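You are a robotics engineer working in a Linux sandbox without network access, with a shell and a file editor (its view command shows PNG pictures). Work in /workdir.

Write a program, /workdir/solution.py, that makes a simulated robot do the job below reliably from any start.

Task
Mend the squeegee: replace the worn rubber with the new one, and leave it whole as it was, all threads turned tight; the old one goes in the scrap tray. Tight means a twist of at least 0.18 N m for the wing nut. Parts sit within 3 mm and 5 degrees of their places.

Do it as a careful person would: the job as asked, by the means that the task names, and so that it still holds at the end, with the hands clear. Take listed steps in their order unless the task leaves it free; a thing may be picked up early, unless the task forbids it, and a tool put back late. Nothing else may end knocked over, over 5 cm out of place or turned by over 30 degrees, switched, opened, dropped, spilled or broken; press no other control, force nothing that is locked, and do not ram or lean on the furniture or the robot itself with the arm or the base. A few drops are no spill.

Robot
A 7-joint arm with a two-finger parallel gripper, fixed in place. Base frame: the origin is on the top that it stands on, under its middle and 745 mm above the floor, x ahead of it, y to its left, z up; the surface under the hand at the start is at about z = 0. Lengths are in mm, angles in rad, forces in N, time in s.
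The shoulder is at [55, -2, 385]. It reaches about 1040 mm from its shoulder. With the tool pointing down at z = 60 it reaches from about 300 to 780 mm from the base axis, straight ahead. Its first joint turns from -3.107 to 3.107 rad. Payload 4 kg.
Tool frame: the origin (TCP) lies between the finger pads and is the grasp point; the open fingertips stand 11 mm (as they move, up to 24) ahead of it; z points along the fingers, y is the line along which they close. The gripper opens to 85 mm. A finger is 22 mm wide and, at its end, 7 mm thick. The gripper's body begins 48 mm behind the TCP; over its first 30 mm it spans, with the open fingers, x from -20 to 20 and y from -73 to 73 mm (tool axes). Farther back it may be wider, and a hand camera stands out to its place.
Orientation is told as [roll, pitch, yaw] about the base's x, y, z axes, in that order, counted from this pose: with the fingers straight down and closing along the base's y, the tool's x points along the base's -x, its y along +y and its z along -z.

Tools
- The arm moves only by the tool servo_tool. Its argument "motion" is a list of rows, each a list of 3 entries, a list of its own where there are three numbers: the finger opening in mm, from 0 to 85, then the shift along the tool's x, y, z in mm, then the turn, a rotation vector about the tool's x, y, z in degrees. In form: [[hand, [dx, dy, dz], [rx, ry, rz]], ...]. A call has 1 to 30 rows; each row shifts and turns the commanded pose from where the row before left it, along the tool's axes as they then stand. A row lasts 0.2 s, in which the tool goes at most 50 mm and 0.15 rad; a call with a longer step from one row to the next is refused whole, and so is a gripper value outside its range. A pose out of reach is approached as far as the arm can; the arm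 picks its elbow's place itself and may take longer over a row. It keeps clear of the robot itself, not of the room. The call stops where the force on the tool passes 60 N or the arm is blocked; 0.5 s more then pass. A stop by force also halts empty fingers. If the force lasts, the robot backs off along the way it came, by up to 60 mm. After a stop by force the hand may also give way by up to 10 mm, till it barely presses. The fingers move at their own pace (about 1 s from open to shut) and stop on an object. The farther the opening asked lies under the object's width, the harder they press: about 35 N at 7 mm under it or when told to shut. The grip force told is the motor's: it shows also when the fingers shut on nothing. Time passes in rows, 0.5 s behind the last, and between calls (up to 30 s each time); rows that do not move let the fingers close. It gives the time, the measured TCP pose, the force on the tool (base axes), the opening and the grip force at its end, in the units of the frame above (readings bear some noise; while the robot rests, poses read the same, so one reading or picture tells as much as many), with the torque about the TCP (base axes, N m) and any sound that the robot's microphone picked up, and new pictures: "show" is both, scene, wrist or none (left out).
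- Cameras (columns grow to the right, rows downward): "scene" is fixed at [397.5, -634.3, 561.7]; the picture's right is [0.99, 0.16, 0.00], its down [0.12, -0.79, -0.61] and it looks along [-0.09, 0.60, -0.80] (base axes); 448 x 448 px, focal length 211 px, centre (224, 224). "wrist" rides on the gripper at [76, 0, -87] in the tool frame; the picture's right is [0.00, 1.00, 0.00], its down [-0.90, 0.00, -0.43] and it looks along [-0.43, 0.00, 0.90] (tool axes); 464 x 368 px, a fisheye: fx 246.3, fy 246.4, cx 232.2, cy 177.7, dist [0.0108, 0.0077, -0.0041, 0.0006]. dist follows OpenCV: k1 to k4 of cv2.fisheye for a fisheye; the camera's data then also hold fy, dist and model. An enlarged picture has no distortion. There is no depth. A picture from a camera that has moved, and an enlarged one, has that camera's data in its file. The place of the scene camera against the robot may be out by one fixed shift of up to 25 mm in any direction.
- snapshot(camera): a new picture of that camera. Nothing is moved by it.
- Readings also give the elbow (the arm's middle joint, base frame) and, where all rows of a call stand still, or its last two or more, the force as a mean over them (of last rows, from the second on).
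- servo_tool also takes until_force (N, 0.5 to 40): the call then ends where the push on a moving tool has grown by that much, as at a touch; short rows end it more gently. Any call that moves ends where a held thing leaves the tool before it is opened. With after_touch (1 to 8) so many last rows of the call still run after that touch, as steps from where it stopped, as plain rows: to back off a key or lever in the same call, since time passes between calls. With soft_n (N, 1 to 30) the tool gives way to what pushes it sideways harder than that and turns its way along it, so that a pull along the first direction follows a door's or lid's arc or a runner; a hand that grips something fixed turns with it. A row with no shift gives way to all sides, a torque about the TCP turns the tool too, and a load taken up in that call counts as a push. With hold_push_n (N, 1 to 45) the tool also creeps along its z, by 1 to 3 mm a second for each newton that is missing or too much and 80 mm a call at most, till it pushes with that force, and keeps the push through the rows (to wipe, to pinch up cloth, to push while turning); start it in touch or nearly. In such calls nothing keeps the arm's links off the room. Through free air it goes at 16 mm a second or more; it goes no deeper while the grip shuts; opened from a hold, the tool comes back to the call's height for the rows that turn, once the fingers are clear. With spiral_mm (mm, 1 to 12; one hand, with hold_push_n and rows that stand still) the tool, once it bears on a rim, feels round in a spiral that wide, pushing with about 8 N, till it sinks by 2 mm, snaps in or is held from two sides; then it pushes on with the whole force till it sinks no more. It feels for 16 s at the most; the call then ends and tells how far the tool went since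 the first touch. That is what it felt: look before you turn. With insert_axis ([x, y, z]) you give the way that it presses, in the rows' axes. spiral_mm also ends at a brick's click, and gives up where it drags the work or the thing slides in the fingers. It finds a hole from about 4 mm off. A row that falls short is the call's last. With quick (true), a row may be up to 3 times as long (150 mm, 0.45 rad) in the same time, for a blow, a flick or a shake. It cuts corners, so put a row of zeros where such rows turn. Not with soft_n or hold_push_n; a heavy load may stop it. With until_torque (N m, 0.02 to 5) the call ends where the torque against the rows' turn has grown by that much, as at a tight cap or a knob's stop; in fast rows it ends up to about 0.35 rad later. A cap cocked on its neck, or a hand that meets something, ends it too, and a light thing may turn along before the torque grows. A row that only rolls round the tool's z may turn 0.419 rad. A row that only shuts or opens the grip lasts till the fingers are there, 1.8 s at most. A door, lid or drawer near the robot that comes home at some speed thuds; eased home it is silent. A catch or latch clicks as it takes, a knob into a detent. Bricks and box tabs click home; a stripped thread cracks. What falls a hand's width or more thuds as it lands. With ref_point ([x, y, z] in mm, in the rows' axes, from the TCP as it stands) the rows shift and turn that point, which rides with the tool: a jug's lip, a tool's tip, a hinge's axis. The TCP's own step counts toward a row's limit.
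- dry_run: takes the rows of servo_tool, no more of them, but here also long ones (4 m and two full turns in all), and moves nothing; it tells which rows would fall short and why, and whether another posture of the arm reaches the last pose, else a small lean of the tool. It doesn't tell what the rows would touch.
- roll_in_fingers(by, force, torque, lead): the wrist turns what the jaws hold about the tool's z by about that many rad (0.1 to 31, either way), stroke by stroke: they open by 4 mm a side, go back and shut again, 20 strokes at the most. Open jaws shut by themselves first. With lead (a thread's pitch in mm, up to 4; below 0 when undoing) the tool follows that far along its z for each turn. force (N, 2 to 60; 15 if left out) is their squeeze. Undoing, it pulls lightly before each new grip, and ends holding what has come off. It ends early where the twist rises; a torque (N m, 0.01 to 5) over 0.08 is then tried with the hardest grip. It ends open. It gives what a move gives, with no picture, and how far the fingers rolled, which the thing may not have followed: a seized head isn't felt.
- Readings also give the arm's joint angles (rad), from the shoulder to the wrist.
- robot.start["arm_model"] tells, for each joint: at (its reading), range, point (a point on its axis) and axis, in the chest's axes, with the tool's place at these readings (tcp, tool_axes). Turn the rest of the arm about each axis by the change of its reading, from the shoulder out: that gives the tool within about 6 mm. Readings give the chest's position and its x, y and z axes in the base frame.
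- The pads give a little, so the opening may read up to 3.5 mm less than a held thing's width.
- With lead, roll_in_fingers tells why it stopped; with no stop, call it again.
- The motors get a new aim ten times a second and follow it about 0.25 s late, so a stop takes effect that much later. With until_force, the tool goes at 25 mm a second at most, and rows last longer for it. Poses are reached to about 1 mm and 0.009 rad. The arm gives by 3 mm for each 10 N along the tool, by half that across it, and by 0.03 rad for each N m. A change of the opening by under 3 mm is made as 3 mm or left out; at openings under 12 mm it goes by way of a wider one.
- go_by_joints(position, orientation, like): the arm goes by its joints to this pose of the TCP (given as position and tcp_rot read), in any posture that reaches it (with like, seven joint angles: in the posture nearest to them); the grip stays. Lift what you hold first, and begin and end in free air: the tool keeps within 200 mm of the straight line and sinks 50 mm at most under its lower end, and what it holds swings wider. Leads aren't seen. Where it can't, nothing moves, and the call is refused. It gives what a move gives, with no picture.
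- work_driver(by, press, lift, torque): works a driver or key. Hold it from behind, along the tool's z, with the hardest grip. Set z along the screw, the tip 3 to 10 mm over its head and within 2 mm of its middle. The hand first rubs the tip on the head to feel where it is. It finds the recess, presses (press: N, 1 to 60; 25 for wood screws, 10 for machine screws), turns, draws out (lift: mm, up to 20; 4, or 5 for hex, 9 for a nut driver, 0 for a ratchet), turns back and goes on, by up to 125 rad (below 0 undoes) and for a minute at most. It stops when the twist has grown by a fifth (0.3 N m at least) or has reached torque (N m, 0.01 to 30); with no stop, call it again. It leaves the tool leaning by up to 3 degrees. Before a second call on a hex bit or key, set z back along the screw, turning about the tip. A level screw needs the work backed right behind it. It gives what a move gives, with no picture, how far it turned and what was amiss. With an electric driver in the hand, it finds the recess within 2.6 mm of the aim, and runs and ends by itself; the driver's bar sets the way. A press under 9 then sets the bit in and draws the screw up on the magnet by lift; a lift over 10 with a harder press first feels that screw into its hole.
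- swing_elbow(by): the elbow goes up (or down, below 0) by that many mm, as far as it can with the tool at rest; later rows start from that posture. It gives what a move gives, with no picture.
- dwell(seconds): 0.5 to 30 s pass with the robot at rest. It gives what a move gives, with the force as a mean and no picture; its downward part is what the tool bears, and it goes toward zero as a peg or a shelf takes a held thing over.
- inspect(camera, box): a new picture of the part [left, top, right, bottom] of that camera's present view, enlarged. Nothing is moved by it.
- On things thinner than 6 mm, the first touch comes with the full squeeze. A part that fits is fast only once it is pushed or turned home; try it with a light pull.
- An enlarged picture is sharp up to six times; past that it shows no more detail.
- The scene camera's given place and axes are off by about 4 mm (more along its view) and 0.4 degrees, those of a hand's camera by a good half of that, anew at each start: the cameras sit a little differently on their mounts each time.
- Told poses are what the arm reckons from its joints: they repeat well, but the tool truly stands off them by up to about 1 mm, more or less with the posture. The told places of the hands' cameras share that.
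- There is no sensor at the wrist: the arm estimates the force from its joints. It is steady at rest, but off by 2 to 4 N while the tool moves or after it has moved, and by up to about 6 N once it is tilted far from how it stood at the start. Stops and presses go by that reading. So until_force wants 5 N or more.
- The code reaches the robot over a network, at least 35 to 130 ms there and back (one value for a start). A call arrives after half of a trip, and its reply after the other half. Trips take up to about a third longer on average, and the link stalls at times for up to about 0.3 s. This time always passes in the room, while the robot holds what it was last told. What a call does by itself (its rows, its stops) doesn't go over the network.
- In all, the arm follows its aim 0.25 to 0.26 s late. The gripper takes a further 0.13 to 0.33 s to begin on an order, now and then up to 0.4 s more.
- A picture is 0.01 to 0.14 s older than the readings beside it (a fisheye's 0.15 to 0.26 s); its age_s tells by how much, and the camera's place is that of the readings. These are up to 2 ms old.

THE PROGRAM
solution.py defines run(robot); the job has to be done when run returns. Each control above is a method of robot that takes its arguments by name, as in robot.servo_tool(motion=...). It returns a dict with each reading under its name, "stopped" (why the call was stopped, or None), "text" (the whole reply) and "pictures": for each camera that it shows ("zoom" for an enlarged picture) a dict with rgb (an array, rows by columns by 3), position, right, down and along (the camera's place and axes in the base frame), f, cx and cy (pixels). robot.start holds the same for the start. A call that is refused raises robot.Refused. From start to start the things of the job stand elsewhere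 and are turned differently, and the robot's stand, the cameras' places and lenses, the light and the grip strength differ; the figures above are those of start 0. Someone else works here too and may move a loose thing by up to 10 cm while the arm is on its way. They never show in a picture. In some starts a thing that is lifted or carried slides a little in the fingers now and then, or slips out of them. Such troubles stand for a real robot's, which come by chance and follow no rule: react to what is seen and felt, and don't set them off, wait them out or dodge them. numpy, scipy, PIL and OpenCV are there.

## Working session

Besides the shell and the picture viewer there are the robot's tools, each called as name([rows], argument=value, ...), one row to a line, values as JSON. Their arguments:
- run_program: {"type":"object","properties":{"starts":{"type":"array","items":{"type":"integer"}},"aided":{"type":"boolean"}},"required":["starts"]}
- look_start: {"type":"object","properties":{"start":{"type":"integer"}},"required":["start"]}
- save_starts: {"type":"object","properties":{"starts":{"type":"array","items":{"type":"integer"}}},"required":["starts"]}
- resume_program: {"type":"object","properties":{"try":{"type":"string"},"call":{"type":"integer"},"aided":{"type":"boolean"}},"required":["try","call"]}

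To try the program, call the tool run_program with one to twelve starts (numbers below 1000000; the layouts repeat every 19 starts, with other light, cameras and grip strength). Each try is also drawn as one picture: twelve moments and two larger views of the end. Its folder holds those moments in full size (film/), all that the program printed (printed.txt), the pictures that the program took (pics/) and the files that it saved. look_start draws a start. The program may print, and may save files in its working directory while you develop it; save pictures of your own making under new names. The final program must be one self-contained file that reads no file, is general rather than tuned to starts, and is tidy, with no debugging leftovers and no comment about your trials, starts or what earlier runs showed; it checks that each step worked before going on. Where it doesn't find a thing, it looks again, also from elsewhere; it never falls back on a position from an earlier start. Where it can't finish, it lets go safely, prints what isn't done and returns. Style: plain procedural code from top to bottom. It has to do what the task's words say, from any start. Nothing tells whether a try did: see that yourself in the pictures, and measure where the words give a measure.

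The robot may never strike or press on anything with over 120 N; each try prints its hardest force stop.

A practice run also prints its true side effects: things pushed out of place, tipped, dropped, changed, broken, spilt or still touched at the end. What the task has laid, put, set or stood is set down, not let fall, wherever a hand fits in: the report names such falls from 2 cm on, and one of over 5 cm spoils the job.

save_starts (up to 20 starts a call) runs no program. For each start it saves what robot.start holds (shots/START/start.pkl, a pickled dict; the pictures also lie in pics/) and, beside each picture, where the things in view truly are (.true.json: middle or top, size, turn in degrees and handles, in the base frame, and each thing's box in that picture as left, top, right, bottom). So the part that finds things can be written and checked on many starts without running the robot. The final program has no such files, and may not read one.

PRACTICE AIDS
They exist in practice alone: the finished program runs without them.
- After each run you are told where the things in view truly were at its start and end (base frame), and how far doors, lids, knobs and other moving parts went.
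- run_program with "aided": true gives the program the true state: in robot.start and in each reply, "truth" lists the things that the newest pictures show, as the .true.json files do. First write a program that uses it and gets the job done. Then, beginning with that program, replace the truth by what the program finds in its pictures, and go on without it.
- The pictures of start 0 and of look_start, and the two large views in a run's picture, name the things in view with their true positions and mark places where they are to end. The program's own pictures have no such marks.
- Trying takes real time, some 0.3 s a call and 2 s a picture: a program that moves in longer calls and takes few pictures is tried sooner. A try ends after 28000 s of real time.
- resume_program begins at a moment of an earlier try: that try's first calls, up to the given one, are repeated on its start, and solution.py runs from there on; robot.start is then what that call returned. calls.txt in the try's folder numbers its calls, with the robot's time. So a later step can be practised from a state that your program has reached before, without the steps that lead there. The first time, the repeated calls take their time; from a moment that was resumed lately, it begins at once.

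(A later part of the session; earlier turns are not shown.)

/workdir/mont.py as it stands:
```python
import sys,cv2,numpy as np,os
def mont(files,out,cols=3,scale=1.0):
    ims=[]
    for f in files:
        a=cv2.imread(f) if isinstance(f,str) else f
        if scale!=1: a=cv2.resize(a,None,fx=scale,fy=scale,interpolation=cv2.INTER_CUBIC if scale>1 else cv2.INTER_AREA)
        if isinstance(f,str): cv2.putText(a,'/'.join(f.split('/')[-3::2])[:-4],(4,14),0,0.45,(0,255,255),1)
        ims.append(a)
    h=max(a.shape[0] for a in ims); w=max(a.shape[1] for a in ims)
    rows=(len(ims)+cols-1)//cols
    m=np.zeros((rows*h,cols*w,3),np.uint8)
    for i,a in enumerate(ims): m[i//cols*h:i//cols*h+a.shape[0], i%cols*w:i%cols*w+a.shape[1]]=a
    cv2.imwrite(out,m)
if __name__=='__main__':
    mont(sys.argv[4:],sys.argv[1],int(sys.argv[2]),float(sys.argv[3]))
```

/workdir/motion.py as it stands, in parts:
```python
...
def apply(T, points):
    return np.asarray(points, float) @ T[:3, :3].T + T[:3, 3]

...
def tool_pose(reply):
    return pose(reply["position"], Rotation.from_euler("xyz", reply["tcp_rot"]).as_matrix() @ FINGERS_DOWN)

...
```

```bash
cd /workdir; ls runs/006_start13 | head; cat > nt.sh <<'EOF'
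#!/bin/bash
# usage: nt.sh run pattern  (short notes)
grep -E "$2" runs/$1/notes.txt | sed -e "s/ rot \[[^]]*\]//; s/ \[\]$//; s/stopped in row/STOP/; s/the force on the tool changed by as much as was as.*/force/; s/\.0\b//g; s/'//g" | cut -c1-${3:-200}
EOF
chmod +x nt.sh; ./nt.sh 006_start13 . | grep -v look | grep -v stroke | awk 'NR<14 || NR>22' | head -130
```

```text
calls.txt
film
film.png
log.pkl
notes.txt
pics
printed.txt
solution.py
0 0 readable True /workdir/runs/006_start13
19 22.6 nut grip p [384.6, -235.1, 81.4] F [-0.5, 0.5, 0.4] T [0, -0.14, -0.07] w 3.5 g 31.8 j7 0.82 
20 23.8 first p [384.7, -235.2, 81.5] F [0.3, 0.3, 0.7] T [-0.01, -0.14, 0] w 3.5 g 32 j7 1.38 
30 92.5 pull 4.65 p [384.7, -234.9, 89.7] F [-0.8, -1.7, -5.3] T [0.03, -0.24, 0] w 3.5 g 32.1 j7 1.12 
31 93.3 back p [384.7, -235, 89.4] F [-2.2, -1.2, 0.7] T [0.12, -0.21, 0.05] w 3.5 g 31.7 j7 1.12 
33 101.1 pull 5.15 p [384.9, -234.8, 89.7] F [0, -0.4, -4.6] T [-0.05, -0.2, 0.03] w 3.5 g 31.9 j7 1.12 
34 101.8 back p [384.9, -234.9, 89.5] F [-1.2, 0.3, 1.3] T [-0.03, -0.16, -0.02] w 3.5 g 31.7 j7 1.11 
36 110.8 pull 5.65 p [385.2, -234.9, 92.8] F [0.9, -0.6, -6.9] T [-0.16, 0, 0.03] w 3.5 g 32.5 j7 1.1 
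37 111.7 back p [384.5, -235, 90] F [-1.4, -0.8, -4.5] T [0, -0.15, 0.12] w 3.5 g 32.1 j7 1.11 
39 120.8 pull 6.15 p [384.7, -235.1, 93.9] F [0.6, -0.7, -1.8] T [0.04, 0.04, 0.03] w 3.5 g 31.2 j7 1.1 
40 121.5 back p [384.9, -235.3, 91.3] F [0, 1, 1.2] T [-0.11, -0.02, 0.09] w 3.5 g 31.5 j7 1.1 
42 129.6 pull 6.65 p [385, -235.6, 94] F [0.5, 0.4, -2.1] T [-0.09, 0.03, 0] w 3.2 g 30.9 j7 1.1 
43 130.6 lifted p [384.6, -235.1, 108.3] F [-1.2, 0.8, -2.4] T [-0.23, -0.22, -0.1] w 3.2 g 31.3 j7 1.11 
75 231.3 back p [459.9, -234.9, 90.8] F [-0.6, -1.5, -1.2] T [0.06, -0.17, 0.07] w 3.5 g 31.4 j7 1.03 
77 240.4 pull 6.17 p [460, -234.4, 93.2] F [-0.1, 0, -1.8] T [0.03, -0.11, -0.12] w 3.5 g 31.2 j7 1.02 
78 241.1 back p [460.4, -234.9, 91.3] F [-1.3, -0.6, -1.5] T [0.1, -0.22, -0.02] w 3.5 g 31.1 j7 1.02 
80 249.4 pull 6.67 p [460.1, -234.9, 93.9] F [-0.4, 0.3, -2.4] T [-0.06, -0.05, -0.02] w 3.5 g 31.4 j7 1.01 
81 250.4 lifted p [459.7, -234.4, 108.4] F [-0.6, -1.3, -1.5] T [0.14, -0.1, -0.11] w 3.5 g 31.4 j7 1.03 
84 253.6 carried p [509.9, -324.5, 47.6] F [-0.6, -0.1, -1.3] T [-0.08, -0.14, 0.09] w 3.5 g 31.4 j7 0.39 
85 255.5 set down p [510.2, -324.7, 40] F [-1.6, 1.2, 0.8] T [-0.11, -0.22, 0.23] w 3.5 g 31.1 j7 0.39 STOP 6: force
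95 262.1 nut grip p [534.5, -234.7, 81] F [-0.6, -0.1, 0.5] T [-0.09, -0.09, 0.09] w 3.5 g 32 j7 0.24 
96 263.6 first p [534.8, -235.2, 81.1] F [-0.9, -1.8, -1] T [0.06, -0.12, 0.04] w 3.5 g 32.6 j7 1.07 
97 264.6 hard pull p [534.3, -235, 82.8] F [-1.9, -0.7, -6.8] T [0.05, -0.18, -0.02] w 3.5 g 32.1 j7 1.08 
109 337 pull 4.68 p [534.9, -234.5, 89.8] F [0.1, -2.3, -3.8] T [-0.22, 0.02, -0.14] w 3.5 g 31.4 j7 1.29 
110 337.8 back p [535.1, -234.8, 89] F [-1.4, -1.8, -1.9] T [-0.13, -0.08, -0.04] w 3.5 g 32 j7 1.3 
112 346.4 pull 5.18 p [535.1, -235.3, 90.6] F [-1.4, -3.1, -4.9] T [-0.11, -0.23, 0.02] w 3.5 g 31.8 j7 1.31 
113 347.2 back p [535.3, -235.6, 89.6] F [-3.7, -3.9, -0.6] T [0.09, -0.33, 0.08] w 3.5 g 31.9 j7 1.32 
115 355.8 pull 5.68 p [534.7, -235.1, 91] F [-0.6, -1.9, -5.6] T [-0.39, -0.19, 0.05] w 3.5 g 31.5 j7 1.28 
116 356.6 back p [534.7, -235.2, 90.8] F [-1.9, -1.6, -0.1] T [-0.27, -0.14, 0.05] w 3.5 g 31.2 j7 1.28 
118 366.1 pull 6.18 p [534.7, -235.5, 93.3] F [-0.5, -0.4, -1.8] T [0.05, -0.13, -0.14] w 3.5 g 32.1 j7 1.3 
119 366.9 back p [534.8, -235.4, 91.2] F [-0.7, -1.4, 1] T [0.32, -0.25, 0.09] w 3.5 g 32.1 j7 1.3 
121 375.5 pull 6.68 p [535.3, -235.1, 93.9] F [-0.9, 0.3, -0.8] T [-0.02, -0.15, -0.06] w 3.5 g 31.8 j7 1.31 
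122 376.5 lifted p [534.7, -234.8, 108.3] F [-1.6, 0.1, -2.9] T [-0.12, -0.39, -0.08] w 3.5 g 31.5 j7 1.31 
125 379.6 carried p [559.7, -325.4, 47.9] F [-0.4, -1.3, -0.9] T [0.15, -0.1, 0.09] w 3.5 g 31.3 j7 0.57 
126 381.6 set down p [559.9, -325.8, 39.7] F [-0.4, -0.3, 0] T [0.02, -0.21, 0.11] w 3.5 g 31.9 j7 0.57 STOP 6: force
136 389.3 bar down p [460.2, -234.4, 58.8] F [-1.3, 0.1, 0.5] T [0, -0.14, 0.05] w 35.5 g 0.1 j7 0.51 
137 390.7 bar grip p [460, -234.7, 60.1] F [-2.4, -1.1, -0.3] T [-0.13, -0.19, 0.01] w 24 g 35.4 j7 0.5 
138 392.4 bar lifted p [460.2, -234.1, 104.3] F [-0.4, -1.1, -2.9] T [0.16, -0.12, 0.1] w 24 g 35.4 j7 0.5 
141 395.7 carried p [529.5, -394.1, 33.3] F [-0.6, -0.7, -2.5] T [0.03, -0.2, 0.08] w 24 g 36.2 j7 0.67 
142 397.6 set down p [530, -394.7, 27] F [-2, 0.1, 0.6] T [0.02, -0.39, 0.08] w 24 g 36 j7 0.67 STOP 6: force
149 402.2 lean 0.12
151 405 old down p [456.4, -245.5, 47.9] F [-0.7, -0.9, -0.8] T [0.15, -0.3, 0.05] w 60.5 g 0 j7 0.61 
152 406.7 old grip p [456.4, -245.5, 48.7] F [-1, 0.5, 1.8] T [0.04, -0.27, 0.01] w 48 g 34.5 j7 0.61 
153 408.2 old lifted p [456.6, -245.9, 88] F [0, 0.3, -3.3] T [-0.14, -0.09, -0.07] w 48 g 34.1 j7 0.6 
156 412.5 carried p [762, -234.4, 59.6] F [-1.4, -1, -2.4] T [-0.02, -0.21, 0.04] w 48 g 34.4 j7 0.36 
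160 415.7 set down p [763, -234.5, 28.8] F [-1.2, -0.5, 2.8] T [-0.02, -0.33, 0.17] w 48 g 34.4 j7 0.36 
171 424.5 grasp 0 1.34 0.55
174 427.9 grasp 0 1.34 0.55
179 431.6 new down p [141.3, -298.3, 38.9] F [0.2, -1.1, -0.5] T [0.06, -0.03, 0.09] w 64.3 g 0 j7 1.03 
180 433.5 new grip p [141.1, -297.8, 38.9] F [-1, -0.5, 0.3] T [0.08, -0.3, 0.08] w 48.3 g 33.7 j7 1.03 
181 435.1 new lifted p [141.5, -298.6, 108.8] F [-1.2, 0.4, -2.3] T [-0.08, -0.31, -0.08] w 48.3 g 34 j7 1.04 
184 439.4 carried p [459.1, -245.6, 83] F [-1.1, -0.5, -1] T [-0.02, -0.14, 0.06] w 48.3 g 34.3 j7 0.48 
188 445 new inserted p [458.6, -246.5, 46.9] F [-2, 0.4, 7.2] T [0.2, -0.01, -0.09] w 48.3 g 34.6 j7 0.48 
200 454.2 bar grip p [529.7, -393.7, 26.2] F [-0.4, -0.9, 0] T [0.06, -0.3, 0.02] w 24 g 35.7 j7 0.65 
207 462.5 bar inserted p [459, -234.8, 59.4] F [-2.5, -0.6, 3.5] T [0.11, -0.3, 0.07] w 24 g 36.5 j7 0.47 
217 471.3 nut grip p [459.3, -324.8, 37.2] F [-1.2, -0.8, 0.8] T [0.09, -0.31, 0.11] w 3.5 g 32.5 j7 0.62 
224 478.6 nut on p [384, -235.4, 87.9] F [-0.6, -0.5, -0.4] T [0.01, -0.08, 0.17] w 3.5 g 31.9 j7 1.17 STOP 12: force
227 479.6 push p [384, -235.4, 87.9] F [-0.7, -0.1, 1.9] T [0.02, -0.04, 0.17] w 3.5 g 31.7 j7 1.17 
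228 482.2 first p [384.5, -234.6, 87.3] F [0.6, 1.7, 1.3] T [0.08, 0.04, 0.17] w 3.5 g 32.1 j7 -0.85 
239 543.5 regrip p [384.2, -235.6, 79.4] F [-1.8, -0.5, -0.5] T [0.12, -0.35, -0.02] w 3.5 g 32 j7 1.21 
240 550.3 tighten p [384.3, -235.2, 79.1] F [-0.6, 0.4, -0.4] T [-0.23, -0.09, 0.17] w 3.5 g 31.8 j7 -0.78 
241 555.4 regrip p [384.2, -235.2, 79.4] F [1.4, -1.5, -1.3] T [0.04, -0.07, 0.11] w 3.5 g 32.1 j7 1.15 
242 560.1 tighten p [384.3, -234.9, 79] F [-0.7, 0, -0.1] T [-0.01, -0.17, 0.03] w 3.5 g 31.9 j7 -0.83 
243 565.2 regrip p [384.1, -235, 79.2] F [-1.4, 0.5, -0.9] T [-0.01, -0.25, 0.04] w 3.5 g 31.5 j7 1.15 
244 570.4 tighten p [384.2, -234.8, 78.9] F [-0.2, 0.3, -1.5] T [-0.14, -0.05, -0.24] w 3.5 g 31.6 j7 -0.49 STOP 20: the torque grew by the amount asked; the commanded 
245 571.6 opened p [384.2, -234.9, 78.9] F [-0.3, -0.5, -1.2] T [-0.18, 0, -0.12] w 19.8 g 0 j7 -0.48 
254 580 nut grip p [511.6, -323.3, 36.7] F [-0.6, 0.3, 0.5] T [-0.12, 0.01, 0.08] w 3.5 g 32.3 j7 0.64 
261 587.6 nut on p [459.7, -234.6, 87.3] F [0.1, -0.2, -0.4] T [-0.06, -0.03, 0.03] w 3.5 g 31.7 j7 1.29 STOP 12: force
264 588.5 push p [459.7, -234.6, 87.3] F [-0.1, 0.2, 1.8] T [-0.07, 0.02, 0.03] w 3.5 g 31.8 j7 1.29 
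265 591.4 first p [459, -235.7, 87] F [-1.4, -1.9, 1.2] T [0.05, -0.04, -0.02] w 3.5 g 32.2 j7 -0.83 
276 656 regrip p [459.9, -234.6, 79.6] F [-1.2, -0.6, 0.5] T [0.04, -0.29, -0.05] w 3.5 g 32 j7 1.18 
277 663.5 tighten p [459.9, -235, 79.2] F [-0.7, -0.3, -0.4] T [0.02, -0.31, 0.07] w 3.5 g 31.6 j7 -0.99 
278 668.8 regrip p [459.9, -234.9, 79.3] F [-0.4, 0.1, -0.9] T [0.01, -0.2, 0.02] w 3.5 g 31.8 j7 1.19 
279 674.4 tighten p [460, -234.5, 78.9] F [-0.2, 0.1, -0.6] T [0.14, -0.27, -0.03] w 3.5 g 31.9 j7 -0.98 
280 679.6 regrip p [459.9, -234.8, 78.5] F [-1.2, 1, -0.6] T [-0.24, -0.29, 0.11] w 3.5 g 31.5 j7 1.2 
281 684.2 tighten p [459.9, -235.4, 78.3] F [-0.7, -0.1, -1.3] T [-0.31, -0.1, -0.1] w 3.5 g 31.9 j7 -0.73 STOP 21: the torque grew by the amount asked; the commanded 
282 685.4 opened p [459.9, -235.4, 78.3] F [-0.9, 0.3, -0.7] T [-0.19, -0.26, 0.08] w 19.8 g 0.2 j7 -0.72 
291 693.8 nut grip p [560.5, -324.4, 35.9] F [-0.8, -0.2, 0.2] T [0.04, -0.26, 0.13] w 3.5 g 31.8 j7 0.58 
298 701.8 nut on p [534.9, -234.5, 86.9] F [-0.7, -0.3, -0.4] T [0.13, -0.25, 0.17] w 3.5 g 31.9 j7 1.32 STOP 12: force
301 702.7 push p [534.9, -234.5, 86.9] F [-1.5, -0.1, 1.9] T [0.14, -0.22, 0.17] w 3.5 g 31.9 j7 1.32 
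302 705.7 first p [534.4, -235.7, 86.4] F [-1.5, -1.9, 1.3] T [0.27, -0.13, 0.07] w 3.5 g 32.1 j7 -0.9 
313 773.5 regrip p [535.4, -235, 82.7] F [-1.7, -0.3, 8.4] T [0.04, -0.11, 0.02] w 0 g 26 j7 1.25 
314 776.2 tighten p [534.8, -235.5, 82.7] F [0.4, -0.9, 0.3] T [0.13, 0.03, 0.08] w 0 g 26.8 j7 0.69 STOP 6: the held thing left the tool; the commanded pose is 
315 777 more p [534.8, -235.3, 82.7] F [-0.3, 0.9, -1.2] T [-0.16, 0, 0.03] w 0 g 27.3 j7 0.66 
316 777.7 more p [534.7, -235.3, 82.7] F [0.1, 0.4, -1.3] T [0.02, 0.02, -0.07] w 0 g 27 j7 0.63 
317 778.5 more p [534.7, -235.3, 82.7] F [0.7, -0.8, -1.2] T [0.12, 0.07, -0.01] w 0 g 27.3 j7 0.6 
318 779.3 more p [534.9, -235.1, 82.7] F [-0.2, -0.4, 0] T [-0.02, -0.1, -0.04] w 0 g 27.1 j7 0.57 
319 780.1 more p [534.7, -235.4, 82.7] F [0.5, -0.2, -1.3] T [0.03, 0.04, -0.04] w 0 g 26.6 j7 0.55 
320 780.9 more p [534.7, -235.5, 82.7] F [0.2, -0.9, -0.3] T [0.13, 0.03, -0.06] w 0 g 26.6 j7 0.51 
321 781.6 more p [535.3, -234.5, 82.6] F [-1.5, -0.2, -0.7] T [-0.05, -0.26, -0.01] w 0 g 27.1 j7 0.48 
322 782.4 more p [535.3, -234.5, 82.5] F [-0.5, -1.3, -0.2] T [0.21, -0.19, -0.02] w 0 g 26.3 j7 0.45 
323 783.2 more p [535.3, -234.6, 82.6] F [-0.3, -1.1, -1] T [0.17, -0.05, 0.02] w 0 g 27 j7 0.42 
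324 784 more p [535.3, -234.7, 82.6] F [-0.6, -0.8, -1.2] T [0.14, -0.24, 0] w 0 g 27.4 j7 0.39 
325 784.8 more p [535.3, -234.6, 82.6] F [-0.7, -0.4, -1.3] T [0.06, -0.36, -0.03] w 0 g 26.8 j7 0.36 
326 785.6 more p [535.1, -234.9, 82.5] F [0.3, -0.6, -0.6] T [0.08, -0.16, 0.01] w 0 g 26.8 j7 0.34 
327 786.4 more p [535.2, -234.6, 82.5] F [-0.5, 0.2, -0.7] T [-0.03, -0.22, 0.01] w 0 g 26.7 j7 0.3 
328 787.2 more p [535.2, -234.7, 82.6] F [0.9, -1.1, -1.3] T [0.08, 0.02, 0.01] w 0 g 26.9 j7 0.28 
329 788 more p [535.1, -235, 82.5] F [0.3, -0.3, -1.4] T [0.03, 0.01, 0.03] w 0 g 26.7 j7 0.25 
330 793.6 opened p [535.1, -235.3, 83.2] F [0.5, -1.1, -0.3] T [0.19, 0.02, -0.05] w 17.9 g 0.1 j7 0.25 
```

```bash
cd /workdir; for s in 0 3 8; do echo == $s; ./nt.sh 006_start$s "bar|old|new|carried|set down|lean|grasp" 170| grep -v look | sed -e 's/ T \[[^]]*\]//; s/ j7 [-0-9.]*//' | tail -n +7; done; grep -h -o "\['[^(]*\]$" runs/006_*/notes.txt | sort | uniq -c | sort -rn | head
```

```text
== 0
136 368.8 bar down p [359.9, -235.8, 59.2] F [-1.4, 1.8, -0.9] w 36.5 g 0 
137 370.1 bar grip p [359.6, -235.7, 59.4] F [-1.8, 1.9, -1.1] w 23.9 g 34.5 
138 371.7 bar lifted p [360, -235.4, 104.4] F [-1.4, 1, -1.7] w 23.9 g 34.6 
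141 375 carried p [429.6, -395.8, 34] F [-2.9, 1.5, -1] w 23.9 g 34.9 
142 377.1 set down p [430.2, -395.7, 26.3] F [-3, 1, 0.5] w 23.9 g 34.3 STOP 6: force
149 381.4 lean 0
151 384.2 old down p [359.6, -246.1, 46.9] F [-0.3, 1.9, 0] w 60.4 g 0 
152 386.1 old grip p [359.2, -246.1, 47.2] F [-0.7, 1.7, 0] w 48.1 g 33.3 
153 387.4 old lifted p [359.4, -246.8, 86.9] F [-1.2, 2.1, -0.7] w 48.1 g 33 
156 391.7 carried p [664, -235.7, 56.5] F [-1.1, -0.2, -1.5] w 48.1 g 33.5 
160 394.8 set down p [665.1, -235.7, 26.8] F [-3.5, 1.6, 1] w 48.1 g 33.4 STOP 6: force
171 402.6 grasp 0 -0.45 0.69
174 406.9 grasp 0 -0.45 0.69
179 410.6 new down p [47, -282.4, 33.8] F [-3.6, 0.7, -1.6] w 64.4 g 0.1 
180 412.4 new grip p [47, -282.4, 34.3] F [-3.5, 0.4, -1.1] w 48.5 g 33.9 
181 414 new lifted p [47.2, -283.7, 104.6] F [-3.3, 0.8, -2.3] w 48.5 g 33.8 
184 418.1 carried p [359.3, -244.9, 83.4] F [-2, 2.6, -0.5] w 48.5 g 33.9 
188 423.6 new inserted p [357.2, -246.1, 48.9] F [-2, 2.6, 7.6] w 48.5 g 33.7 
200 433 bar grip p [429.8, -395.1, 25.7] F [-1.1, 0, 0.8] w 23.9 g 34.7 
207 439.8 bar inserted p [360, -234.5, 75.4] F [-3, 1.3, -0.4] w 0 g 28.2 STOP 10: force
== 3
133 362.8 bar down p [459.7, -135.6, 59.1] F [0.2, -1.2, 0.5] w 36.1 g 0.1 
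134 364.1 bar grip p [459.8, -135.6, 59.4] F [0.4, -1.3, 0.9] w 23.9 g 33 
135 365.7 bar lifted p [459.8, -135.7, 104.7] F [0.4, 0.9, -1.2] w 23.9 g 32.9 
138 368.9 carried p [530.1, -295.6, 34.2] F [0.8, -0.6, -2.7] w 23.9 g 32.4 
139 370.8 set down p [530.4, -295.7, 26.4] F [-0.3, 0.9, 2.1] w 23.9 g 32.9 STOP 6: force
146 375.1 lean 0.02
148 378 old down p [458.4, -145.9, 46.7] F [-2, 1.2, -1.6] w 60.5 g 0.1 
149 379.8 old grip p [458.4, -146.1, 47.1] F [-2.1, 1.6, -1.4] w 48.1 g 31.4 
150 381.2 old lifted p [458.6, -146, 86.5] F [0.3, -1.1, -0.3] w 48.1 g 30.8 
153 385.4 carried p [763.8, -135.1, 57.1] F [-0.3, -1.3, -2.1] w 48.1 g 31 
157 388.7 set down p [764.7, -135.3, 27.4] F [1.3, 0.4, 0.4] w 48.1 g 31.3 STOP 6: force
168 396.6 grasp 0.5 -1.69 0.26
171 402.3 grasp 0.5 -1.69 0.26
176 405.7 new down p [306.9, -381.9, 27.4] F [-1.6, 3, 1.3] w 64.4 g 0.1 
177 407.6 new grip p [307.3, -382.2, 27.9] F [0.7, -0.3, 1.3] w 48.1 g 31.6 
178 409.1 new lifted p [307.6, -381.7, 97.4] F [0.9, 0.4, 0.3] w 48.1 g 31.7 
181 414.4 carried p [470.3, -146.3, 95.1] F [3, -1.7, 0.4] w 30.8 g 0.6 STOP 24: the held thing left the tool; the commanded pose is
185 420.6 new inserted p [452.2, -121.5, 79.5] F [2.1, -0.3, 0.6] w 0 g 24 
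197 430 bar grip p [529.6, -295.2, 24.9] F [2.2, -1.6, -1] w 23.9 g 32.9 
204 436.9 bar inserted p [459.9, -134.1, 74.2] F [0.4, -1.1, -1.4] w 23.9 g 33.3 STOP 9: force
== 8
128 380.7 bar down p [488.9, 234.6, 59.3] F [-0.7, -0.2, -2] w 36.4 g 0.1 
129 382.3 bar grip p [489.9, 235, 59.4] F [-0.8, 1.2, -2.5] w 24 g 39.2 
130 383.9 bar lifted p [489.4, 234.3, 104.3] F [-0.8, 0.3, -2.7] w 24 g 39.4 
133 387.2 carried p [420.4, 395.1, 33.8] F [0.1, 1.3, -3.7] w 24 g 39.8 
134 388.8 set down p [420.1, 394.8, 28.7] F [-1.1, 0.7, -2.9] w 24 g 40 STOP 5: force
141 393.2 lean 0
143 395.5 old down p [490.2, 246.2, 46.9] F [-1, -0.4, -0.3] w 60.4 g 0 
144 397.4 old grip p [491, 246.1, 47.7] F [-2.2, -0.1, -0.1] w 48 g 38.7 
145 398.9 old lifted p [491.2, 246.6, 88.1] F [-1.5, -0.5, -2.1] w 40.8 g 1 
148 399.5 carried p [490.2, 246.3, 87.1] F [-0.5, -0.6, -1.7] w 19.2 g 1.3 STOP 1: the held thing left the tool; the commanded pose is 
152 406.2 set down p [185.3, 234.9, 28] F [0.9, 1.5, -0.2] w 0 g 25.4 STOP 6: force
163 414.8 grasp 0.3 0.03 -0.64
166 418 grasp 0.3 0.03 -0.64
171 421.8 new down p [823, 257.2, 41.6] F [-1.7, -0.8, -1] w 64 g 0.1 
172 423.7 new grip p [822.7, 257.2, 41.9] F [-2.4, -0.4, -0.7] w 48 g 38.3 
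173 425.3 new lifted p [822.1, 256.7, 110.5] F [-1.8, 0.4, -2.9] w 48 g 37.7 
176 429.8 carried p [484.2, 246.1, 84.9] F [-0.8, 0, -2.6] w 48 g 32.5 
180 434.9 new inserted p [484.5, 245.1, 59.6] F [-1.6, -0.2, -2.5] w 48.8 g 34.8 STOP 18: force
192 443.6 bar grip p [419.6, 395.7, 26.7] F [-1.3, 1.2, -1.4] w 24 g 39.9 
199 451.6 bar inserted p [490.1, 235.3, 68.6] F [-0.9, -0.3, -1] w 24 g 39.1 STOP 13: force
```

View /workdir/runs/006_start3/film.png

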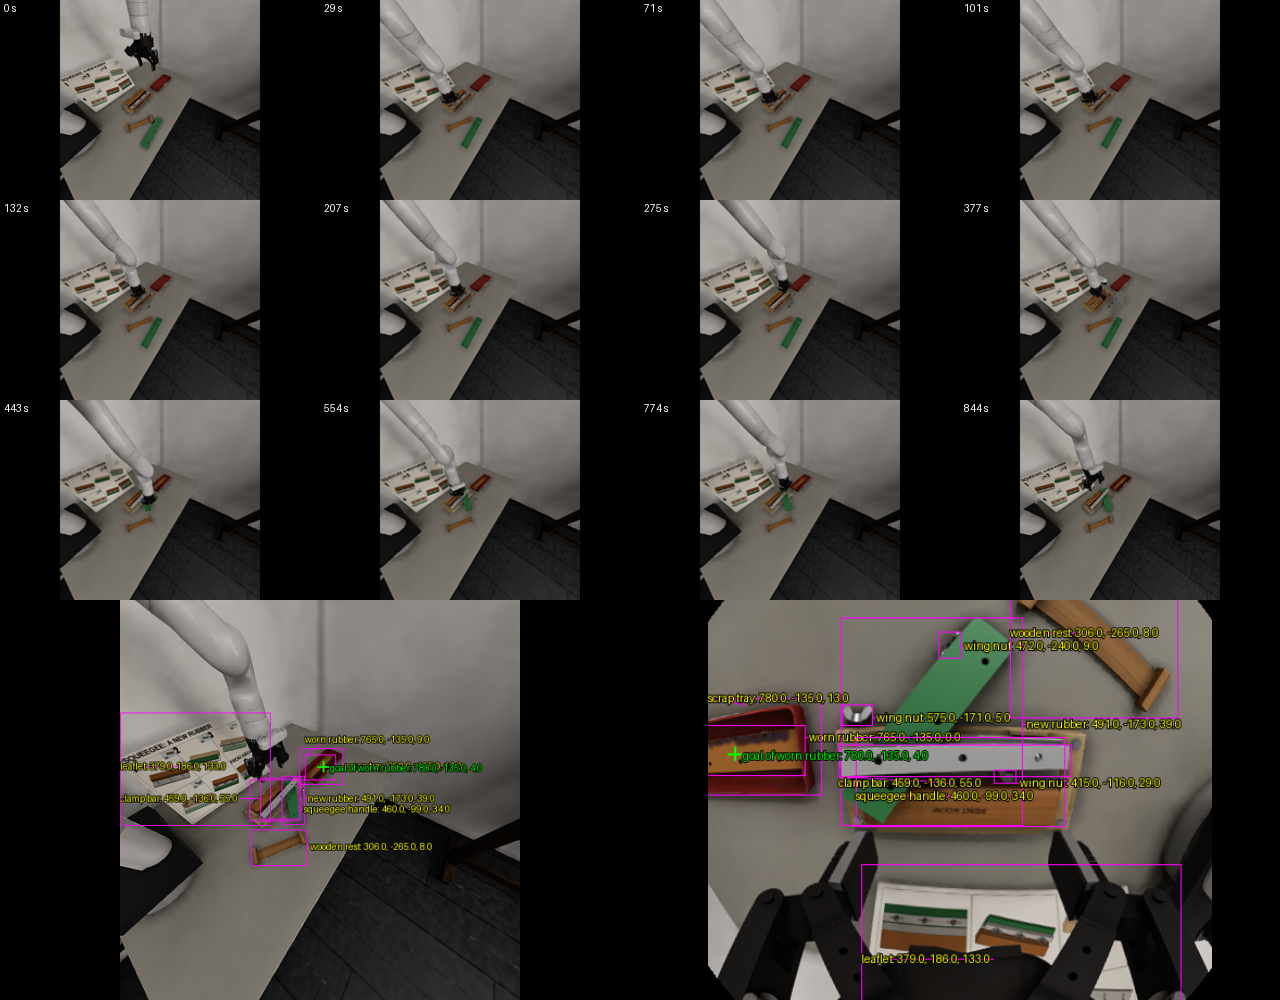

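```bash
cd /workdir; cat > ev.py <<'EOF'
import pickle,sys,numpy as np
def events(d,full=False):
    L=pickle.load(open(f'runs/{d}/log.pkl','rb'))
    prev=None
    for i,(n,kw,r) in enumerate(L):
        extra=[l for l in r['text'].split('\n') if l.split(':')[0] not in ('clock','position','tcp_rot','contact_force','wrist_torque','grip_width','grasp_force','joint angles','elbow','chest position','chest axes') and not l.startswith('joints allow') and 'changed by as much' not in l and 'torque grew' not in l and 'mean' not in l and n not in('inspect','snapshot')]
        lost = prev is not None and n=='servo_tool' and prev['grasp_force']>20 and prev['grip_width']>2 and all(m[0]==0 for m in kw['motion']) and r['grip_width']<prev['grip_width']-2
        if extra or lost: print(d,i,r['clock'],'LOST' if lost else '',r['position'],r['grip_width'],[e[:110] for e in extra])
        if n=='servo_tool': prev=r
if __name__=='__main__':
    for d in sys.argv[1:]: events(d)
EOF
python3 ev.py $(ls runs | grep ^006) | cut -c1-230 | head -50; ./nt.sh 006_start9 "nut|pull 6|lifted|set down" 260 | sed -e 's/ T \[[^]]*\]//; s/ j7 [-0-9.]*//; s/(new rubber[^)]*), //; s/(worn rubber[^)]*), //; s/(clamp bar[^)]*), //;s/(scrap[^)]*)//; s/wing nut, //g' | tail -n +7 | head -40
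```

```text
006_start0 201 434.3 LOST [429.3, -395.8, 84.7] 0.0 ['stopped in row 5: the held thing left the tool; the commanded pose is now the measured one']
006_start0 278 634.3  [365.9, -238.2, 88.5] 0.0 ['stopped in row 13: the held thing left the tool; the commanded pose is now the measured one']
006_start0 283 655.0  [366.6, -238.6, 88.5] 0.0 ['stopped in row 4: the held thing left the tool; the commanded pose is now the measured one']
006_start1 230 532.4  [391.4, 219.3, 88.7] 0.0 ['stopped in row 13: the held thing left the tool; the commanded pose is now the measured one']
006_start1 233 543.8  [391.4, 218.9, 88.5] 0.0 ['stopped in row 3: the held thing left the tool; the commanded pose is now the measured one']
006_start11 275 631.4  [285.9, 363.1, 88.0] 0.0 ['stopped in row 13: the held thing left the tool; the commanded pose is now the measured one']
006_start11 276 636.2  [286.0, 363.7, 97.9] 15.8 ['out of reach, approached as far as the arm can: row 9 (row 9: joint 7 at its end (1 is at the shoulder); short']
006_start13 314 776.2  [534.8, -235.5, 82.7] 0.0 ['stopped in row 6: the held thing left the tool; the commanded pose is now the measured one']
006_start14 237 510.3  [331.4, -234.4, 89.0] 0.0 ['stopped in row 19: the held thing left the tool; the commanded pose is now the measured one']
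006_start3 181 414.4 LOST [470.3, -146.3, 95.1] 30.8 ['stopped in row 24: the held thing left the tool; the commanded pose is now the measured one']
006_start3 215 446.3  [470.6, -241.2, 70.0] 0.0 ['stopped in row 3: the held thing left the tool; the commanded pose is now the measured one']
006_start3 237 513.8  [384.6, -134.4, 75.8] 0.0 ['stopped in row 3: the held thing left the tool; the commanded pose is now the measured one']
006_start8 145 398.9 LOST [491.2, 246.6, 88.1] 40.8 []
006_start8 148 399.5  [490.2, 246.3, 87.1] 19.2 ['stopped in row 1: the held thing left the tool; the commanded pose is now the measured one']
006_start8 257 631.5 LOST [438.7, 324.0, 103.8] 0.0 ['stopped in row 5: the held thing left the tool; the commanded pose is now the measured one']
006_start8 276 694.3  [489.6, 235.4, 77.8] 0.0 ['stopped in row 15: the held thing left the tool; the commanded pose is now the measured one']
006_start8 277 698.9  [489.8, 235.0, 87.6] 16.0 ['out of reach, approached as far as the arm can: row 10 (row 10: joint 7 at its end (1 is at the shoulder); sho']
006_start8 278 700.4  [489.7, 235.3, 97.7] 16.0 ['out of reach, approached as far as the arm can: row 3 (row 3: joint 7 at its end (1 is at the shoulder); short']
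006_start8 316 819.3  [418.8, 237.5, 95.5] 0.0 ['stopped in row 13: the held thing left the tool; the commanded pose is now the measured one']
006_start8 317 823.7  [419.1, 236.6, 104.4] 16.0 ['out of reach, approached as far as the arm can: row 9 (row 9: joint 7 at its end (1 is at the shoulder); short']
006_start8 318 824.8  [418.6, 236.6, 114.0] 16.0 ['out of reach, approached as far as the arm can: row 3 (row 3: joint 7 at its end (1 is at the shoulder); short']
006_start8 319 826.5  [418.0, 237.6, 124.4] 16.0 ['out of reach, approached as far as the arm can: row 3 (row 3: joint 7 at its end (1 is at the shoulder); short']
006_start8 320 827.6  [418.0, 236.4, 134.0] 16.0 ['out of reach, approached as far as the arm can: row 3 (row 3: joint 7 at its end (1 is at the shoulder); short']
006_start8 321 829.6  [417.5, 235.9, 143.8] 16.0 ['out of reach, approached as far as the arm can: row 3 (row 3: joint 7 at its end (1 is at the shoulder); short']
006_start9 273 602.2  [417.7, -188.0, 88.4] 0.0 ['stopped in row 13: the held thing left the tool; the commanded pose is now the measured one']
006_start9 276 613.8  [418.1, -188.4, 88.6] 0.0 ['stopped in row 4: the held thing left the tool; the commanded pose is now the measured one']
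006_start9 287 625.2  [410.3, -200.2, 85.6] 0.0 ['stopped in row 4: the held thing left the tool; the commanded pose is now the measured one']
20 26.4 nut grip p [334.7, -184.6, 80.7] F [-1.1, -0.1, 1.2] w 3.6 g 27.2 
40 116.3 pull 6.16 p [334.8, -184.5, 93.6] F [-1.5, 0.8, -0.7] w 3.6 g 27.1 
43 124.5 pull 6.66 p [334.8, -184.5, 93.5] F [-1.2, 1.2, -0.9] w 3.6 g 26.5 
44 125.4 lifted p [334.6, -184.9, 108.1] F [-1.8, 0.1, -0.7] w 3.6 g 26 
46 125.4 look nut held [([335, -185, 78], -124, 1), ([410, -185, 54], 0, 0), ([485, -185, 54], 0, 0), (scrap tray, [7
48 130.2 set down p [409.6, -274.2, 39.9] F [-1.5, 0.7, 2] w 3.6 g 26.6 STOP 6: force
52 132.1 look nut parked [([410, -274, 9], -180, 0), ([410, -185, 54], 0, 0), ([485, -185, 54], 0, 0), (scrap tray, [
56 134.3 look nut [([410, -274, 9], -180, 0), ([410, -185, 54], 0, 0), ([485, -185, 54], 0, 0), (scrap tray, [730, -1
58 136.5 nut grip p [410.4, -184.7, 80.3] F [-1.9, 1.1, 1] w 3.6 g 27 
78 233 pull 6.17 p [410.5, -185, 93.4] F [-1.1, -0.3, -0.4] w 2.8 g 25.8 
81 241.8 pull 6.67 p [411.1, -185.2, 94.1] F [-1.5, 0.2, 0] w 3.6 g 26.3 
82 242.7 lifted p [410.7, -184.8, 108.8] F [-1.6, 0.8, -0.2] w 3.6 g 26.5 
84 242.7 look nut held [([410, -274, 9], -180, 0), ([411, -185, 78], -118, 0), ([486, -186, 54], 0, 0), (scrap tray, 
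86 247.7 set down p [460.6, -274.8, 39.8] F [-1.4, 0.3, 1.3] w 3.6 g 25.9 STOP 6: force
90 249.6 look nut parked [([410, -274, 9], -180, 0), ([461, -275, 9], 180, 0), ([486, -186, 54], 0, 0), (scrap tray, 
94 251.8 look nut [([410, -274, 9], -180, 0), ([461, -275, 9], 180, 0), ([486, -186, 54], 0, 0), (scrap tray, [730, -
96 254 nut grip p [485.3, -185, 80.9] F [-2.5, 1.4, 1.6] w 3.6 g 26.9 
99 256.4 look pull [([461, -275, 9], 180, 0), ([485, -185, 57], 66, 1), ]
119 353.6 pull 6.18 p [484.8, -185.5, 93.3] F [-1.9, 0.2, -0.3] w 3.6 g 26.9 
122 362.4 pull 6.68 p [485.2, -185.7, 93.7] F [-1.9, 0.4, -0.1] w 3.6 g 26.2 
123 363.5 lifted p [485.1, -185.5, 107.8] F [-2.2, 0, -0.7] w 3.6 g 26.7 
125 363.5 look nut held [([461, -275, 9], 180, 0), ([485, -185, 77], -114, 0), ]
127 368.8 set down p [510.1, -276.2, 39.9] F [-1.6, 0.7, 0.9] w 3.6 g 26.2 STOP 6: force
131 370.7 look nut parked [([410, -274, 9], -180, 0), ([461, -275, 9], 180, 0), ([510, -276, 9], 180, 0), (scrap tray
135 373.4 look bar hover [([410, -274, 9], -180, 0), ([461, -275, 9], 180, 0), ([510, -276, 9], 180, 0), (scrap tray,
139 378.8 bar lifted p [410.1, -184.9, 104.1] F [-2.1, 0, -1.2] w 24 g 30.9 
141 378.8 look bar held [([410, -274, 9], -180, 0), ([461, -275, 9], 180, 0), ([510, -276, 9], 180, 0), (scrap tray, 
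143 384 set down p [480.4, -344.8, 25.9] F [-2, 0.6, 0.7] w 24 g 30.1 STOP 6: force
147 386.1 look bar parked [([410, -274, 9], -180, 0), ([461, -275, 9], 180, 0), ([510, -276, 9], 180, 0), (scrap tray,
150 388.2 look old hover [([410, -274, 9], -180, 0), ([461, -275, 9], 180, 0), ([510, -276, 9], 180, 0), (scrap tray, 
154 393.6 old lifted p [410.1, -195.8, 87.2] F [-2.7, -0.1, -1.8] w 48 g 30.3 
156 393.6 look old held [([410, -274, 9], -180, 0), ([461, -275, 9], 180, 0), ([510, -276, 9], 180, 0), (scrap tray, [
159 397.9 look old over tray [([410, -274, 9], -180, 0), ([461, -275, 9], 180, 0), ([510, -276, 9], 180, 0), (scrap tr
161 400.9 set down p [715, -186.7, 26.8] F [-2.2, 2.1, 1.7] w 48 g 30.2 STOP 6: force
165 402.9 look old in tray [([461, -275, 9], 180, 0), ([510, -276, 9], 180, 0), ]
168 406.4 look studs [([410, -274, 9], -180, 0), ([461, -275, 9], 180, 0), ([510, -276, 9], 180, 0), (scrap tray, [730,
171 408.6 look studs [([410, -274, 9], -180, 0), ([461, -275, 9], 180, 0), ([510, -276, 9], 180, 0), (scrap tray, [730,
175 411.5 look new hover [([410, -274, 9], -180, 0), ([461, -275, 9], 180, 0), ([510, -276, 9], 180, 0), (worn rubber, [714, -187, 9], 0, 0)]
178 413 look new hover [([410, -274, 9], -180, 0), (worn rubber, [714, -187, 9], 0, 0)]
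182 418.9 new lifted p [185.6, -309.2, 111.8] F [-1.9, 0.5, -1.5] w 48 g 29.9 
```

```bash
cd /workdir; cat > hist.py <<'EOF'
import pickle,sys,numpy as np
from motion import *
def hist(d):
    L=pickle.load(open(f'runs/{d}/log.pkl','rb'))
    last={}
    for i,(n,kw,r) in enumerate(L):
        if not r.get('pictures'): continue
        T=tool_pose(r)
        for x in r.get('truth',[]):
            if x['name'] in('scrap','squeegee handle'): continue
            c=np.array(x['centre']); loc=apply(np.linalg.inv(T),c)
            held=r['grasp_force']>20 and r['grip_width']>2 and abs(loc[1])<8 and abs(loc[0])<40 and 0<loc[2]<45 and x['size'][1]>r['grip_width']-2 and (x['size'][1]<r['grip_width']+12)
            if held:
                if n=='snapshot' and (x['name']!='wing nut' or x['tilt']>1 or abs(loc[0])>1.5): print(d,i,'held',x['name'],np.round(loc,1),'tilt',x['tilt'])
            if x['name'] in('wing nut',): continue
            k=x['name']
            if not held and k in last and not last[k][1] and np.linalg.norm(last[k][0]-c)>3: print(d,i,'MOVED',k,last[k][0],c,x['yaw'],x['tilt'])
            last[k]=(c,held)
for d in sys.argv[1:]: hist(d)
EOF
python3 hist.py $(ls runs | grep ^006) | sed 's/006_start//' | cut -c1-130
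```

```text
Traceback (most recent call last):
  File "/workdir/hist.py", line 19, in <module>
    for d in sys.argv[1:]: hist(d)
                           ~~~~^^^
  File "/workdir/hist.py", line 8, in hist
    T=tool_pose(r)
  File "/workdir/motion.py", line 43, in tool_pose
    return pose(reply["position"], Rotation.from_euler("xyz", reply["tcp_rot"]).as_matrix() @ FINGERS_DOWN)
                ~~~~~^^^^^^^^^^^^
KeyError: 'position'
```

```bash
cd /workdir; python3 - <<'EOF'
import pickle
L=pickle.load(open('runs/006_start13/log.pkl','rb'))
for n,kw,r in L[1:6]:
    print(n,[k for k in r if k not in('truth',)], repr(r['text'][:200]) if n!='servo_tool' else '')
EOF
sed -i 's/        if not r.get(.pictures.): continue/        if "position" in r: cur=r\n        if not r.get("pictures"): continue\n        r={**cur,**r}/' hist.py; python3 hist.py $(ls runs | grep ^006) | sed 's/006_start//' | cut -c1-130
```

```text
servo_tool ['stopped', 'text', 'clock', 'position', 'tcp_rot', 'contact_force', 'wrist_torque', 'grip_width', 'grasp_force', 'joint angles', 'elbow', "joints allow a turn about the tool's z of", 'chest position', 'chest axes', 'pictures'] 
snapshot ['stopped', 'text', 'taken', 'pictures'] 'taken'
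servo_tool ['stopped', 'text', 'clock', 'position', 'tcp_rot', 'contact_force', 'wrist_torque', 'grip_width', 'grasp_force', 'joint angles', 'elbow', "joints allow a turn about the tool's z of", 'chest position', 'chest axes', 'pictures'] 
snapshot ['stopped', 'text', 'taken', 'pictures'] 'taken'
inspect ['stopped', 'text', '1.16 times; it has an f, cx and cy of its own', 'pictures'] '1.16 times; it has an f, cx and cy of its own'
0 123 held wing nut [ 0.3 -0.5 30.3] tilt 2
0 139 held clamp bar [ 1.  -0.4 20.4] tilt 0
0 154 held worn rubber [ 0.6  0.2 17.9] tilt 1
0 157 held worn rubber [ 1.   0.3 18.5] tilt 1
0 182 held new rubber [ 2.6 -0.2 20.6] tilt 5
0 185 held new rubber [ 1.8  0.1 20.4] tilt 5
0 189 held new rubber [ 2.8 -0.  19.9] tilt 0
1 130 held clamp bar [-0.1 -0.2 20.3] tilt 0
1 145 held worn rubber [ 1.5 -0.1 19.2] tilt 1
1 148 held worn rubber [ 0.8 -0.4 19.6] tilt 1
1 154 MOVED scrap tray [780. 215.  13.] [781. 219.  13.] 0.0 0
1 173 held new rubber [ 0.3 -0.5 18.1] tilt 0
1 176 held new rubber [ 0.9 -0.7 18. ] tilt 0
1 180 held new rubber [ 0.3 -0.  17.4] tilt 0
1 193 held clamp bar [ 0.1 -0.7 20.3] tilt 0
1 196 held clamp bar [-0.2 -0.4 20.2] tilt 0
11 139 held clamp bar [ 0.6  1.  18.5] tilt 0
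11 154 held worn rubber [ 1.8  0.1 18.2] tilt 0
11 157 held worn rubber [ 1.7  0.3 18.5] tilt 0
11 182 held new rubber [ 0.8 -0.  19.3] tilt 0
11 185 held new rubber [ 1.3  0.2 19. ] tilt 0
11 189 held new rubber [ 1.   0.7 18.4] tilt 0
11 202 held clamp bar [-0.   0.3 20.2] tilt 0
11 205 held clamp bar [ 0.7  0.8 19.7] tilt 0
11 303 held wing nut [-0.2  0.2 31.1] tilt 4
11 306 held wing nut [-0.8 -0.6 30.8] tilt 5
13 139 held clamp bar [-0.1 -0.1 21.3] tilt 0
13 154 held worn rubber [ 0.9 -0.8 20.3] tilt 0
13 157 held worn rubber [ 0.5 -0.3 20.8] tilt 0
13 182 held new rubber [ 0.5 -0.5 18.8] tilt 0
13 185 held new rubber [ 0.9 -0.6 18. ] tilt 0
13 189 held new rubber [ 0.4 -0.5 17.9] tilt 0
13 202 held clamp bar [ 0.4 -0.1 20. ] tilt 0
13 205 held clamp bar [-0.2 -0.1 19.9] tilt 0
13 256 held wing nut [-1.6 -0.1 27.1] tilt 0
13 259 held wing nut [-1.5 -0.4 27.4] tilt 0
13 306 held wing nut [-1.7  0.  24.4] tilt 0
14 98 held wing nut [ 1.8  0.3 27.3] tilt 0
14 139 held clamp bar [-1.1 -0.1 19.3] tilt 0
14 154 held worn rubber [ 0.1  0.1 18.7] tilt 0
14 157 held worn rubber [-1.  -0.6 18.1] tilt 0
14 182 held new rubber [ 2.1 -0.1 20.3] tilt 0
14 185 held new rubber [ 1.5 -0.1 20.2] tilt 0
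14 189 held new rubber [ 2.2 -0.2 20.3] tilt 0
14 202 held clamp bar [ 0.4  0.  20.7] tilt 0
14 205 held clamp bar [-0.1 -0.1 19.9] tilt 0
14 266 held wing nut [-0.2 -0.4 29.8] tilt 3
14 269 held wing nut [-0.1 -0.4 30.3] tilt 3
3 136 held clamp bar [ 0.3  0.3 20.7] tilt 0
3 151 held worn rubber [ 0.  -0.  18.5] tilt 0
3 154 held worn rubber [ 0.8 -0.1 19.1] tilt 0
3 179 held new rubber [ 1.9  0.4 25.6] tilt 0
3 199 held clamp bar [ 0.9 -0.5 18.6] tilt 0
3 202 MOVED new rubber [ 490. -162.   39.] [ 492. -169.   43.] 52.0 18
3 202 held clamp bar [-0.2  0.1 18. ] tilt 4
3 207 MOVED new rubber [ 492. -169.   43.] [ 491. -168.   39.] 51.0 18
3 252 MOVED new rubber [ 492. -170.   39.] [ 491. -170.   45.] 52.0 11
3 255 MOVED new rubber [ 491. -170.   45.] [ 491. -170.   41.] 52.0 15
3 299 MOVED new rubber [ 491. -172.   43.] [ 492. -173.   49.] 55.0 10
3 299 MOVED clamp bar [ 460. -137.   54.] [ 459. -133.   54.] 2.0 10
3 299 held wing nut [-1.9 -0.5 26.1] tilt 9
3 302 held wing nut [-1.4 -0.7 25.6] tilt 8
3 309 MOVED new rubber [ 492. -172.   48.] [ 492. -172.   43.] 54.0 14
3 349 MOVED new rubber [ 492. -172.   43.] [ 491. -173.   39.] 52.0 17
8 131 held clamp bar [-0.5 -0.7 20.3] tilt 0
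8 155 MOVED scrap tray [170. 235.  13.] [170. 242.  13.] 180.0 0
8 174 held new rubber [-1.2 -0.4 22.1] tilt 0
8 177 held new rubber [-1.3  0.1 23.6] tilt 1
8 181 held new rubber [-0.2  0.1 19.4] tilt 8
8 181 held worn rubber [-3.8  0.1 30.9] tilt 0
8 194 held clamp bar [ 0.9 -0.7 20.9] tilt 0
8 197 held clamp bar [-0.1  0.4 21.1] tilt 0
9 140 held clamp bar [-0.1  0.1 20.1] tilt 0
9 155 held worn rubber [-0.1  0.2 18.2] tilt 0
9 158 held worn rubber [ 0.3  0.6 18.8] tilt 0
9 183 held new rubber [ 0.6  0.8 20.8] tilt 0
9 186 held new rubber [ 0.8  0.8 20.6] tilt 0
9 190 held new rubber [ 0.8  0.5 20. ] tilt 0
9 203 held clamp bar [-0.7  0.3 20.3] tilt 0
9 206 held clamp bar [-0.4 -0.3 20. ] tilt 0
```

```bash
cd /workdir; python3 - <<'EOF'
import pickle
for d,a,b in (('006_start1',145,157),('006_start8',145,158)):
    L=pickle.load(open(f'runs/{d}/log.pkl','rb'))
    for i in range(a,b):
        n,kw,r=L[i]
        print(i,n,r.get('position'),r.get('contact_force'),r.get('grip_width'),[(x['name'][:10],x.get('centre',x.get('top'))) for x in r.get('truth',[]) if x['name'] in('scrap','worn rubber')])
EOF
cat > pk.py <<'EOF'
import sys,re
from mont import mont
import os
def picks(d,tags,kind='zoom'):
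    out=[]
    for l in open(f'runs/{d}/notes.txt'):
        m=re.match(r'(\d+) [\d.]+ look (.*?) \[',l)
        if m and re.fullmatch(tags,m.group(2)):
            n=int(m.group(1))
            for k in (n,n-1):
                f=f'runs/{d}/pics/{k:03d}_{kind}.png'
                if os.path.exists(f): out.append(f); break
    return out
if __name__=='__main__':
    fs=[]
    for d in sys.argv[5:]: fs+=picks(d,sys.argv[3],sys.argv[4])
    print(len(fs)); mont(fs,'tmp/a.png',int(sys.argv[1]),float(sys.argv[2]))
EOF
python3 pk.py 4 1 'calib|bar .*|old .*|studs|new .*' zoom 006_start13
```

```text
145 snapshot None None None [('worn rubbe', [461.0, 205.0, 69.0]), ('scrap', [780.0, 215.0, 4.0])]
146 inspect None None None [('worn rubbe', [461.0, 205.0, 69.0]), ('scrap', [780.0, 215.0, 4.0])]
147 servo_tool [762.3, 214.6, 57.4] [0.6, -1.7, 0.0] 48.0 [('worn rubbe', [765.0, 215.0, 38.0]), ('scrap', [780.0, 215.0, 4.0])]
148 snapshot None None None [('worn rubbe', [765.0, 215.0, 38.0]), ('scrap', [780.0, 215.0, 4.0])]
149 inspect None None None [('worn rubbe', [765.0, 215.0, 38.0]), ('scrap', [780.0, 215.0, 4.0])]
150 servo_tool [761.7, 214.2, 35.2] [-1.1, -2.1, -1.5] 48.0 [('worn rubbe', [764.0, 215.0, 16.0]), ('scrap', [780.0, 215.0, 4.0])]
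151 servo_tool [762.4, 214.8, 28.0] [1.0, -3.4, 0.0] 48.0 [('worn rubbe', [765.0, 215.0, 9.0]), ('scrap', [781.0, 215.0, 4.0])]
152 servo_tool [762.4, 214.8, 27.9] [1.4, -1.3, 0.0] 61.6 [('worn rubbe', [766.0, 213.0, 9.0]), ('scrap', [781.0, 219.0, 4.0])]
153 servo_tool [762.3, 214.8, 97.7] [-0.1, -3.3, -1.1] 61.6 [('worn rubbe', [766.0, 213.0, 9.0]), ('scrap', [781.0, 219.0, 4.0])]
154 snapshot None None None [('worn rubbe', [766.0, 213.0, 9.0]), ('scrap', [781.0, 219.0, 4.0])]
155 inspect None None None [('worn rubbe', [766.0, 213.0, 9.0]), ('scrap', [781.0, 219.0, 4.0])]
156 servo_tool [459.8, 214.1, 129.8] [0.5, -2.9, 0.4] 85.2 [('worn rubbe', [766.0, 213.0, 9.0]), ('scrap', [781.0, 219.0, 4.0])]
145 servo_tool [491.2, 246.6, 88.1] [-1.5, -0.5, -2.1] 40.8 [('worn rubbe', [489.0, 245.0, 29.0]), ('scrap', [170.0, 235.0, 4.0])]
146 snapshot None None None [('worn rubbe', [489.0, 245.0, 29.0]), ('scrap', [170.0, 235.0, 4.0])]
147 inspect None None None [('worn rubbe', [489.0, 245.0, 29.0]), ('scrap', [170.0, 235.0, 4.0])]
148 servo_tool [490.2, 246.3, 87.1] [-0.5, -0.6, -1.7] 19.2 [('worn rubbe', [489.0, 245.0, 29.0]), ('scrap', [170.0, 235.0, 4.0])]
149 snapshot None None None [('worn rubbe', [489.0, 245.0, 29.0]), ('scrap', [170.0, 235.0, 4.0])]
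150 inspect None None None [('worn rubbe', [489.0, 245.0, 29.0]), ('scrap', [170.0, 235.0, 4.0])]
151 servo_tool [185.5, 235.1, 34.7] [-0.6, 0.2, -0.3] 0.0 [('worn rubbe', [488.0, 245.0, 29.0]), ('scrap', [170.0, 235.0, 4.0])]
152 servo_tool [185.3, 234.9, 28.0] [0.9, 1.5, -0.2] 0.0 [('worn rubbe', [488.0, 245.0, 29.0]), ('scrap', [170.0, 235.0, 4.0])]
153 servo_tool [185.2, 234.7, 28.1] [-0.2, 1.9, -2.1] 62.0 [('worn rubbe', [488.0, 245.0, 29.0]), ('scrap', [170.0, 242.0, 4.0])]
154 servo_tool [185.6, 235.3, 97.7] [-1.2, 0.7, -2.0] 62.0 [('worn rubbe', [488.0, 245.0, 29.0]), ('scrap', [170.0, 242.0, 4.0])]
155 snapshot None None None [('worn rubbe', [488.0, 245.0, 29.0]), ('scrap', [170.0, 242.0, 4.0])]
156 inspect None None None [('worn rubbe', [488.0, 245.0, 29.0]), ('scrap', [170.0, 242.0, 4.0])]
157 servo_tool [490.9, 234.7, 129.7] [-0.6, 0.1, -0.6] 84.8 [('worn rubbe', [488.0, 245.0, 29.0]), ('scrap', [170.0, 242.0, 4.0])]
5
```

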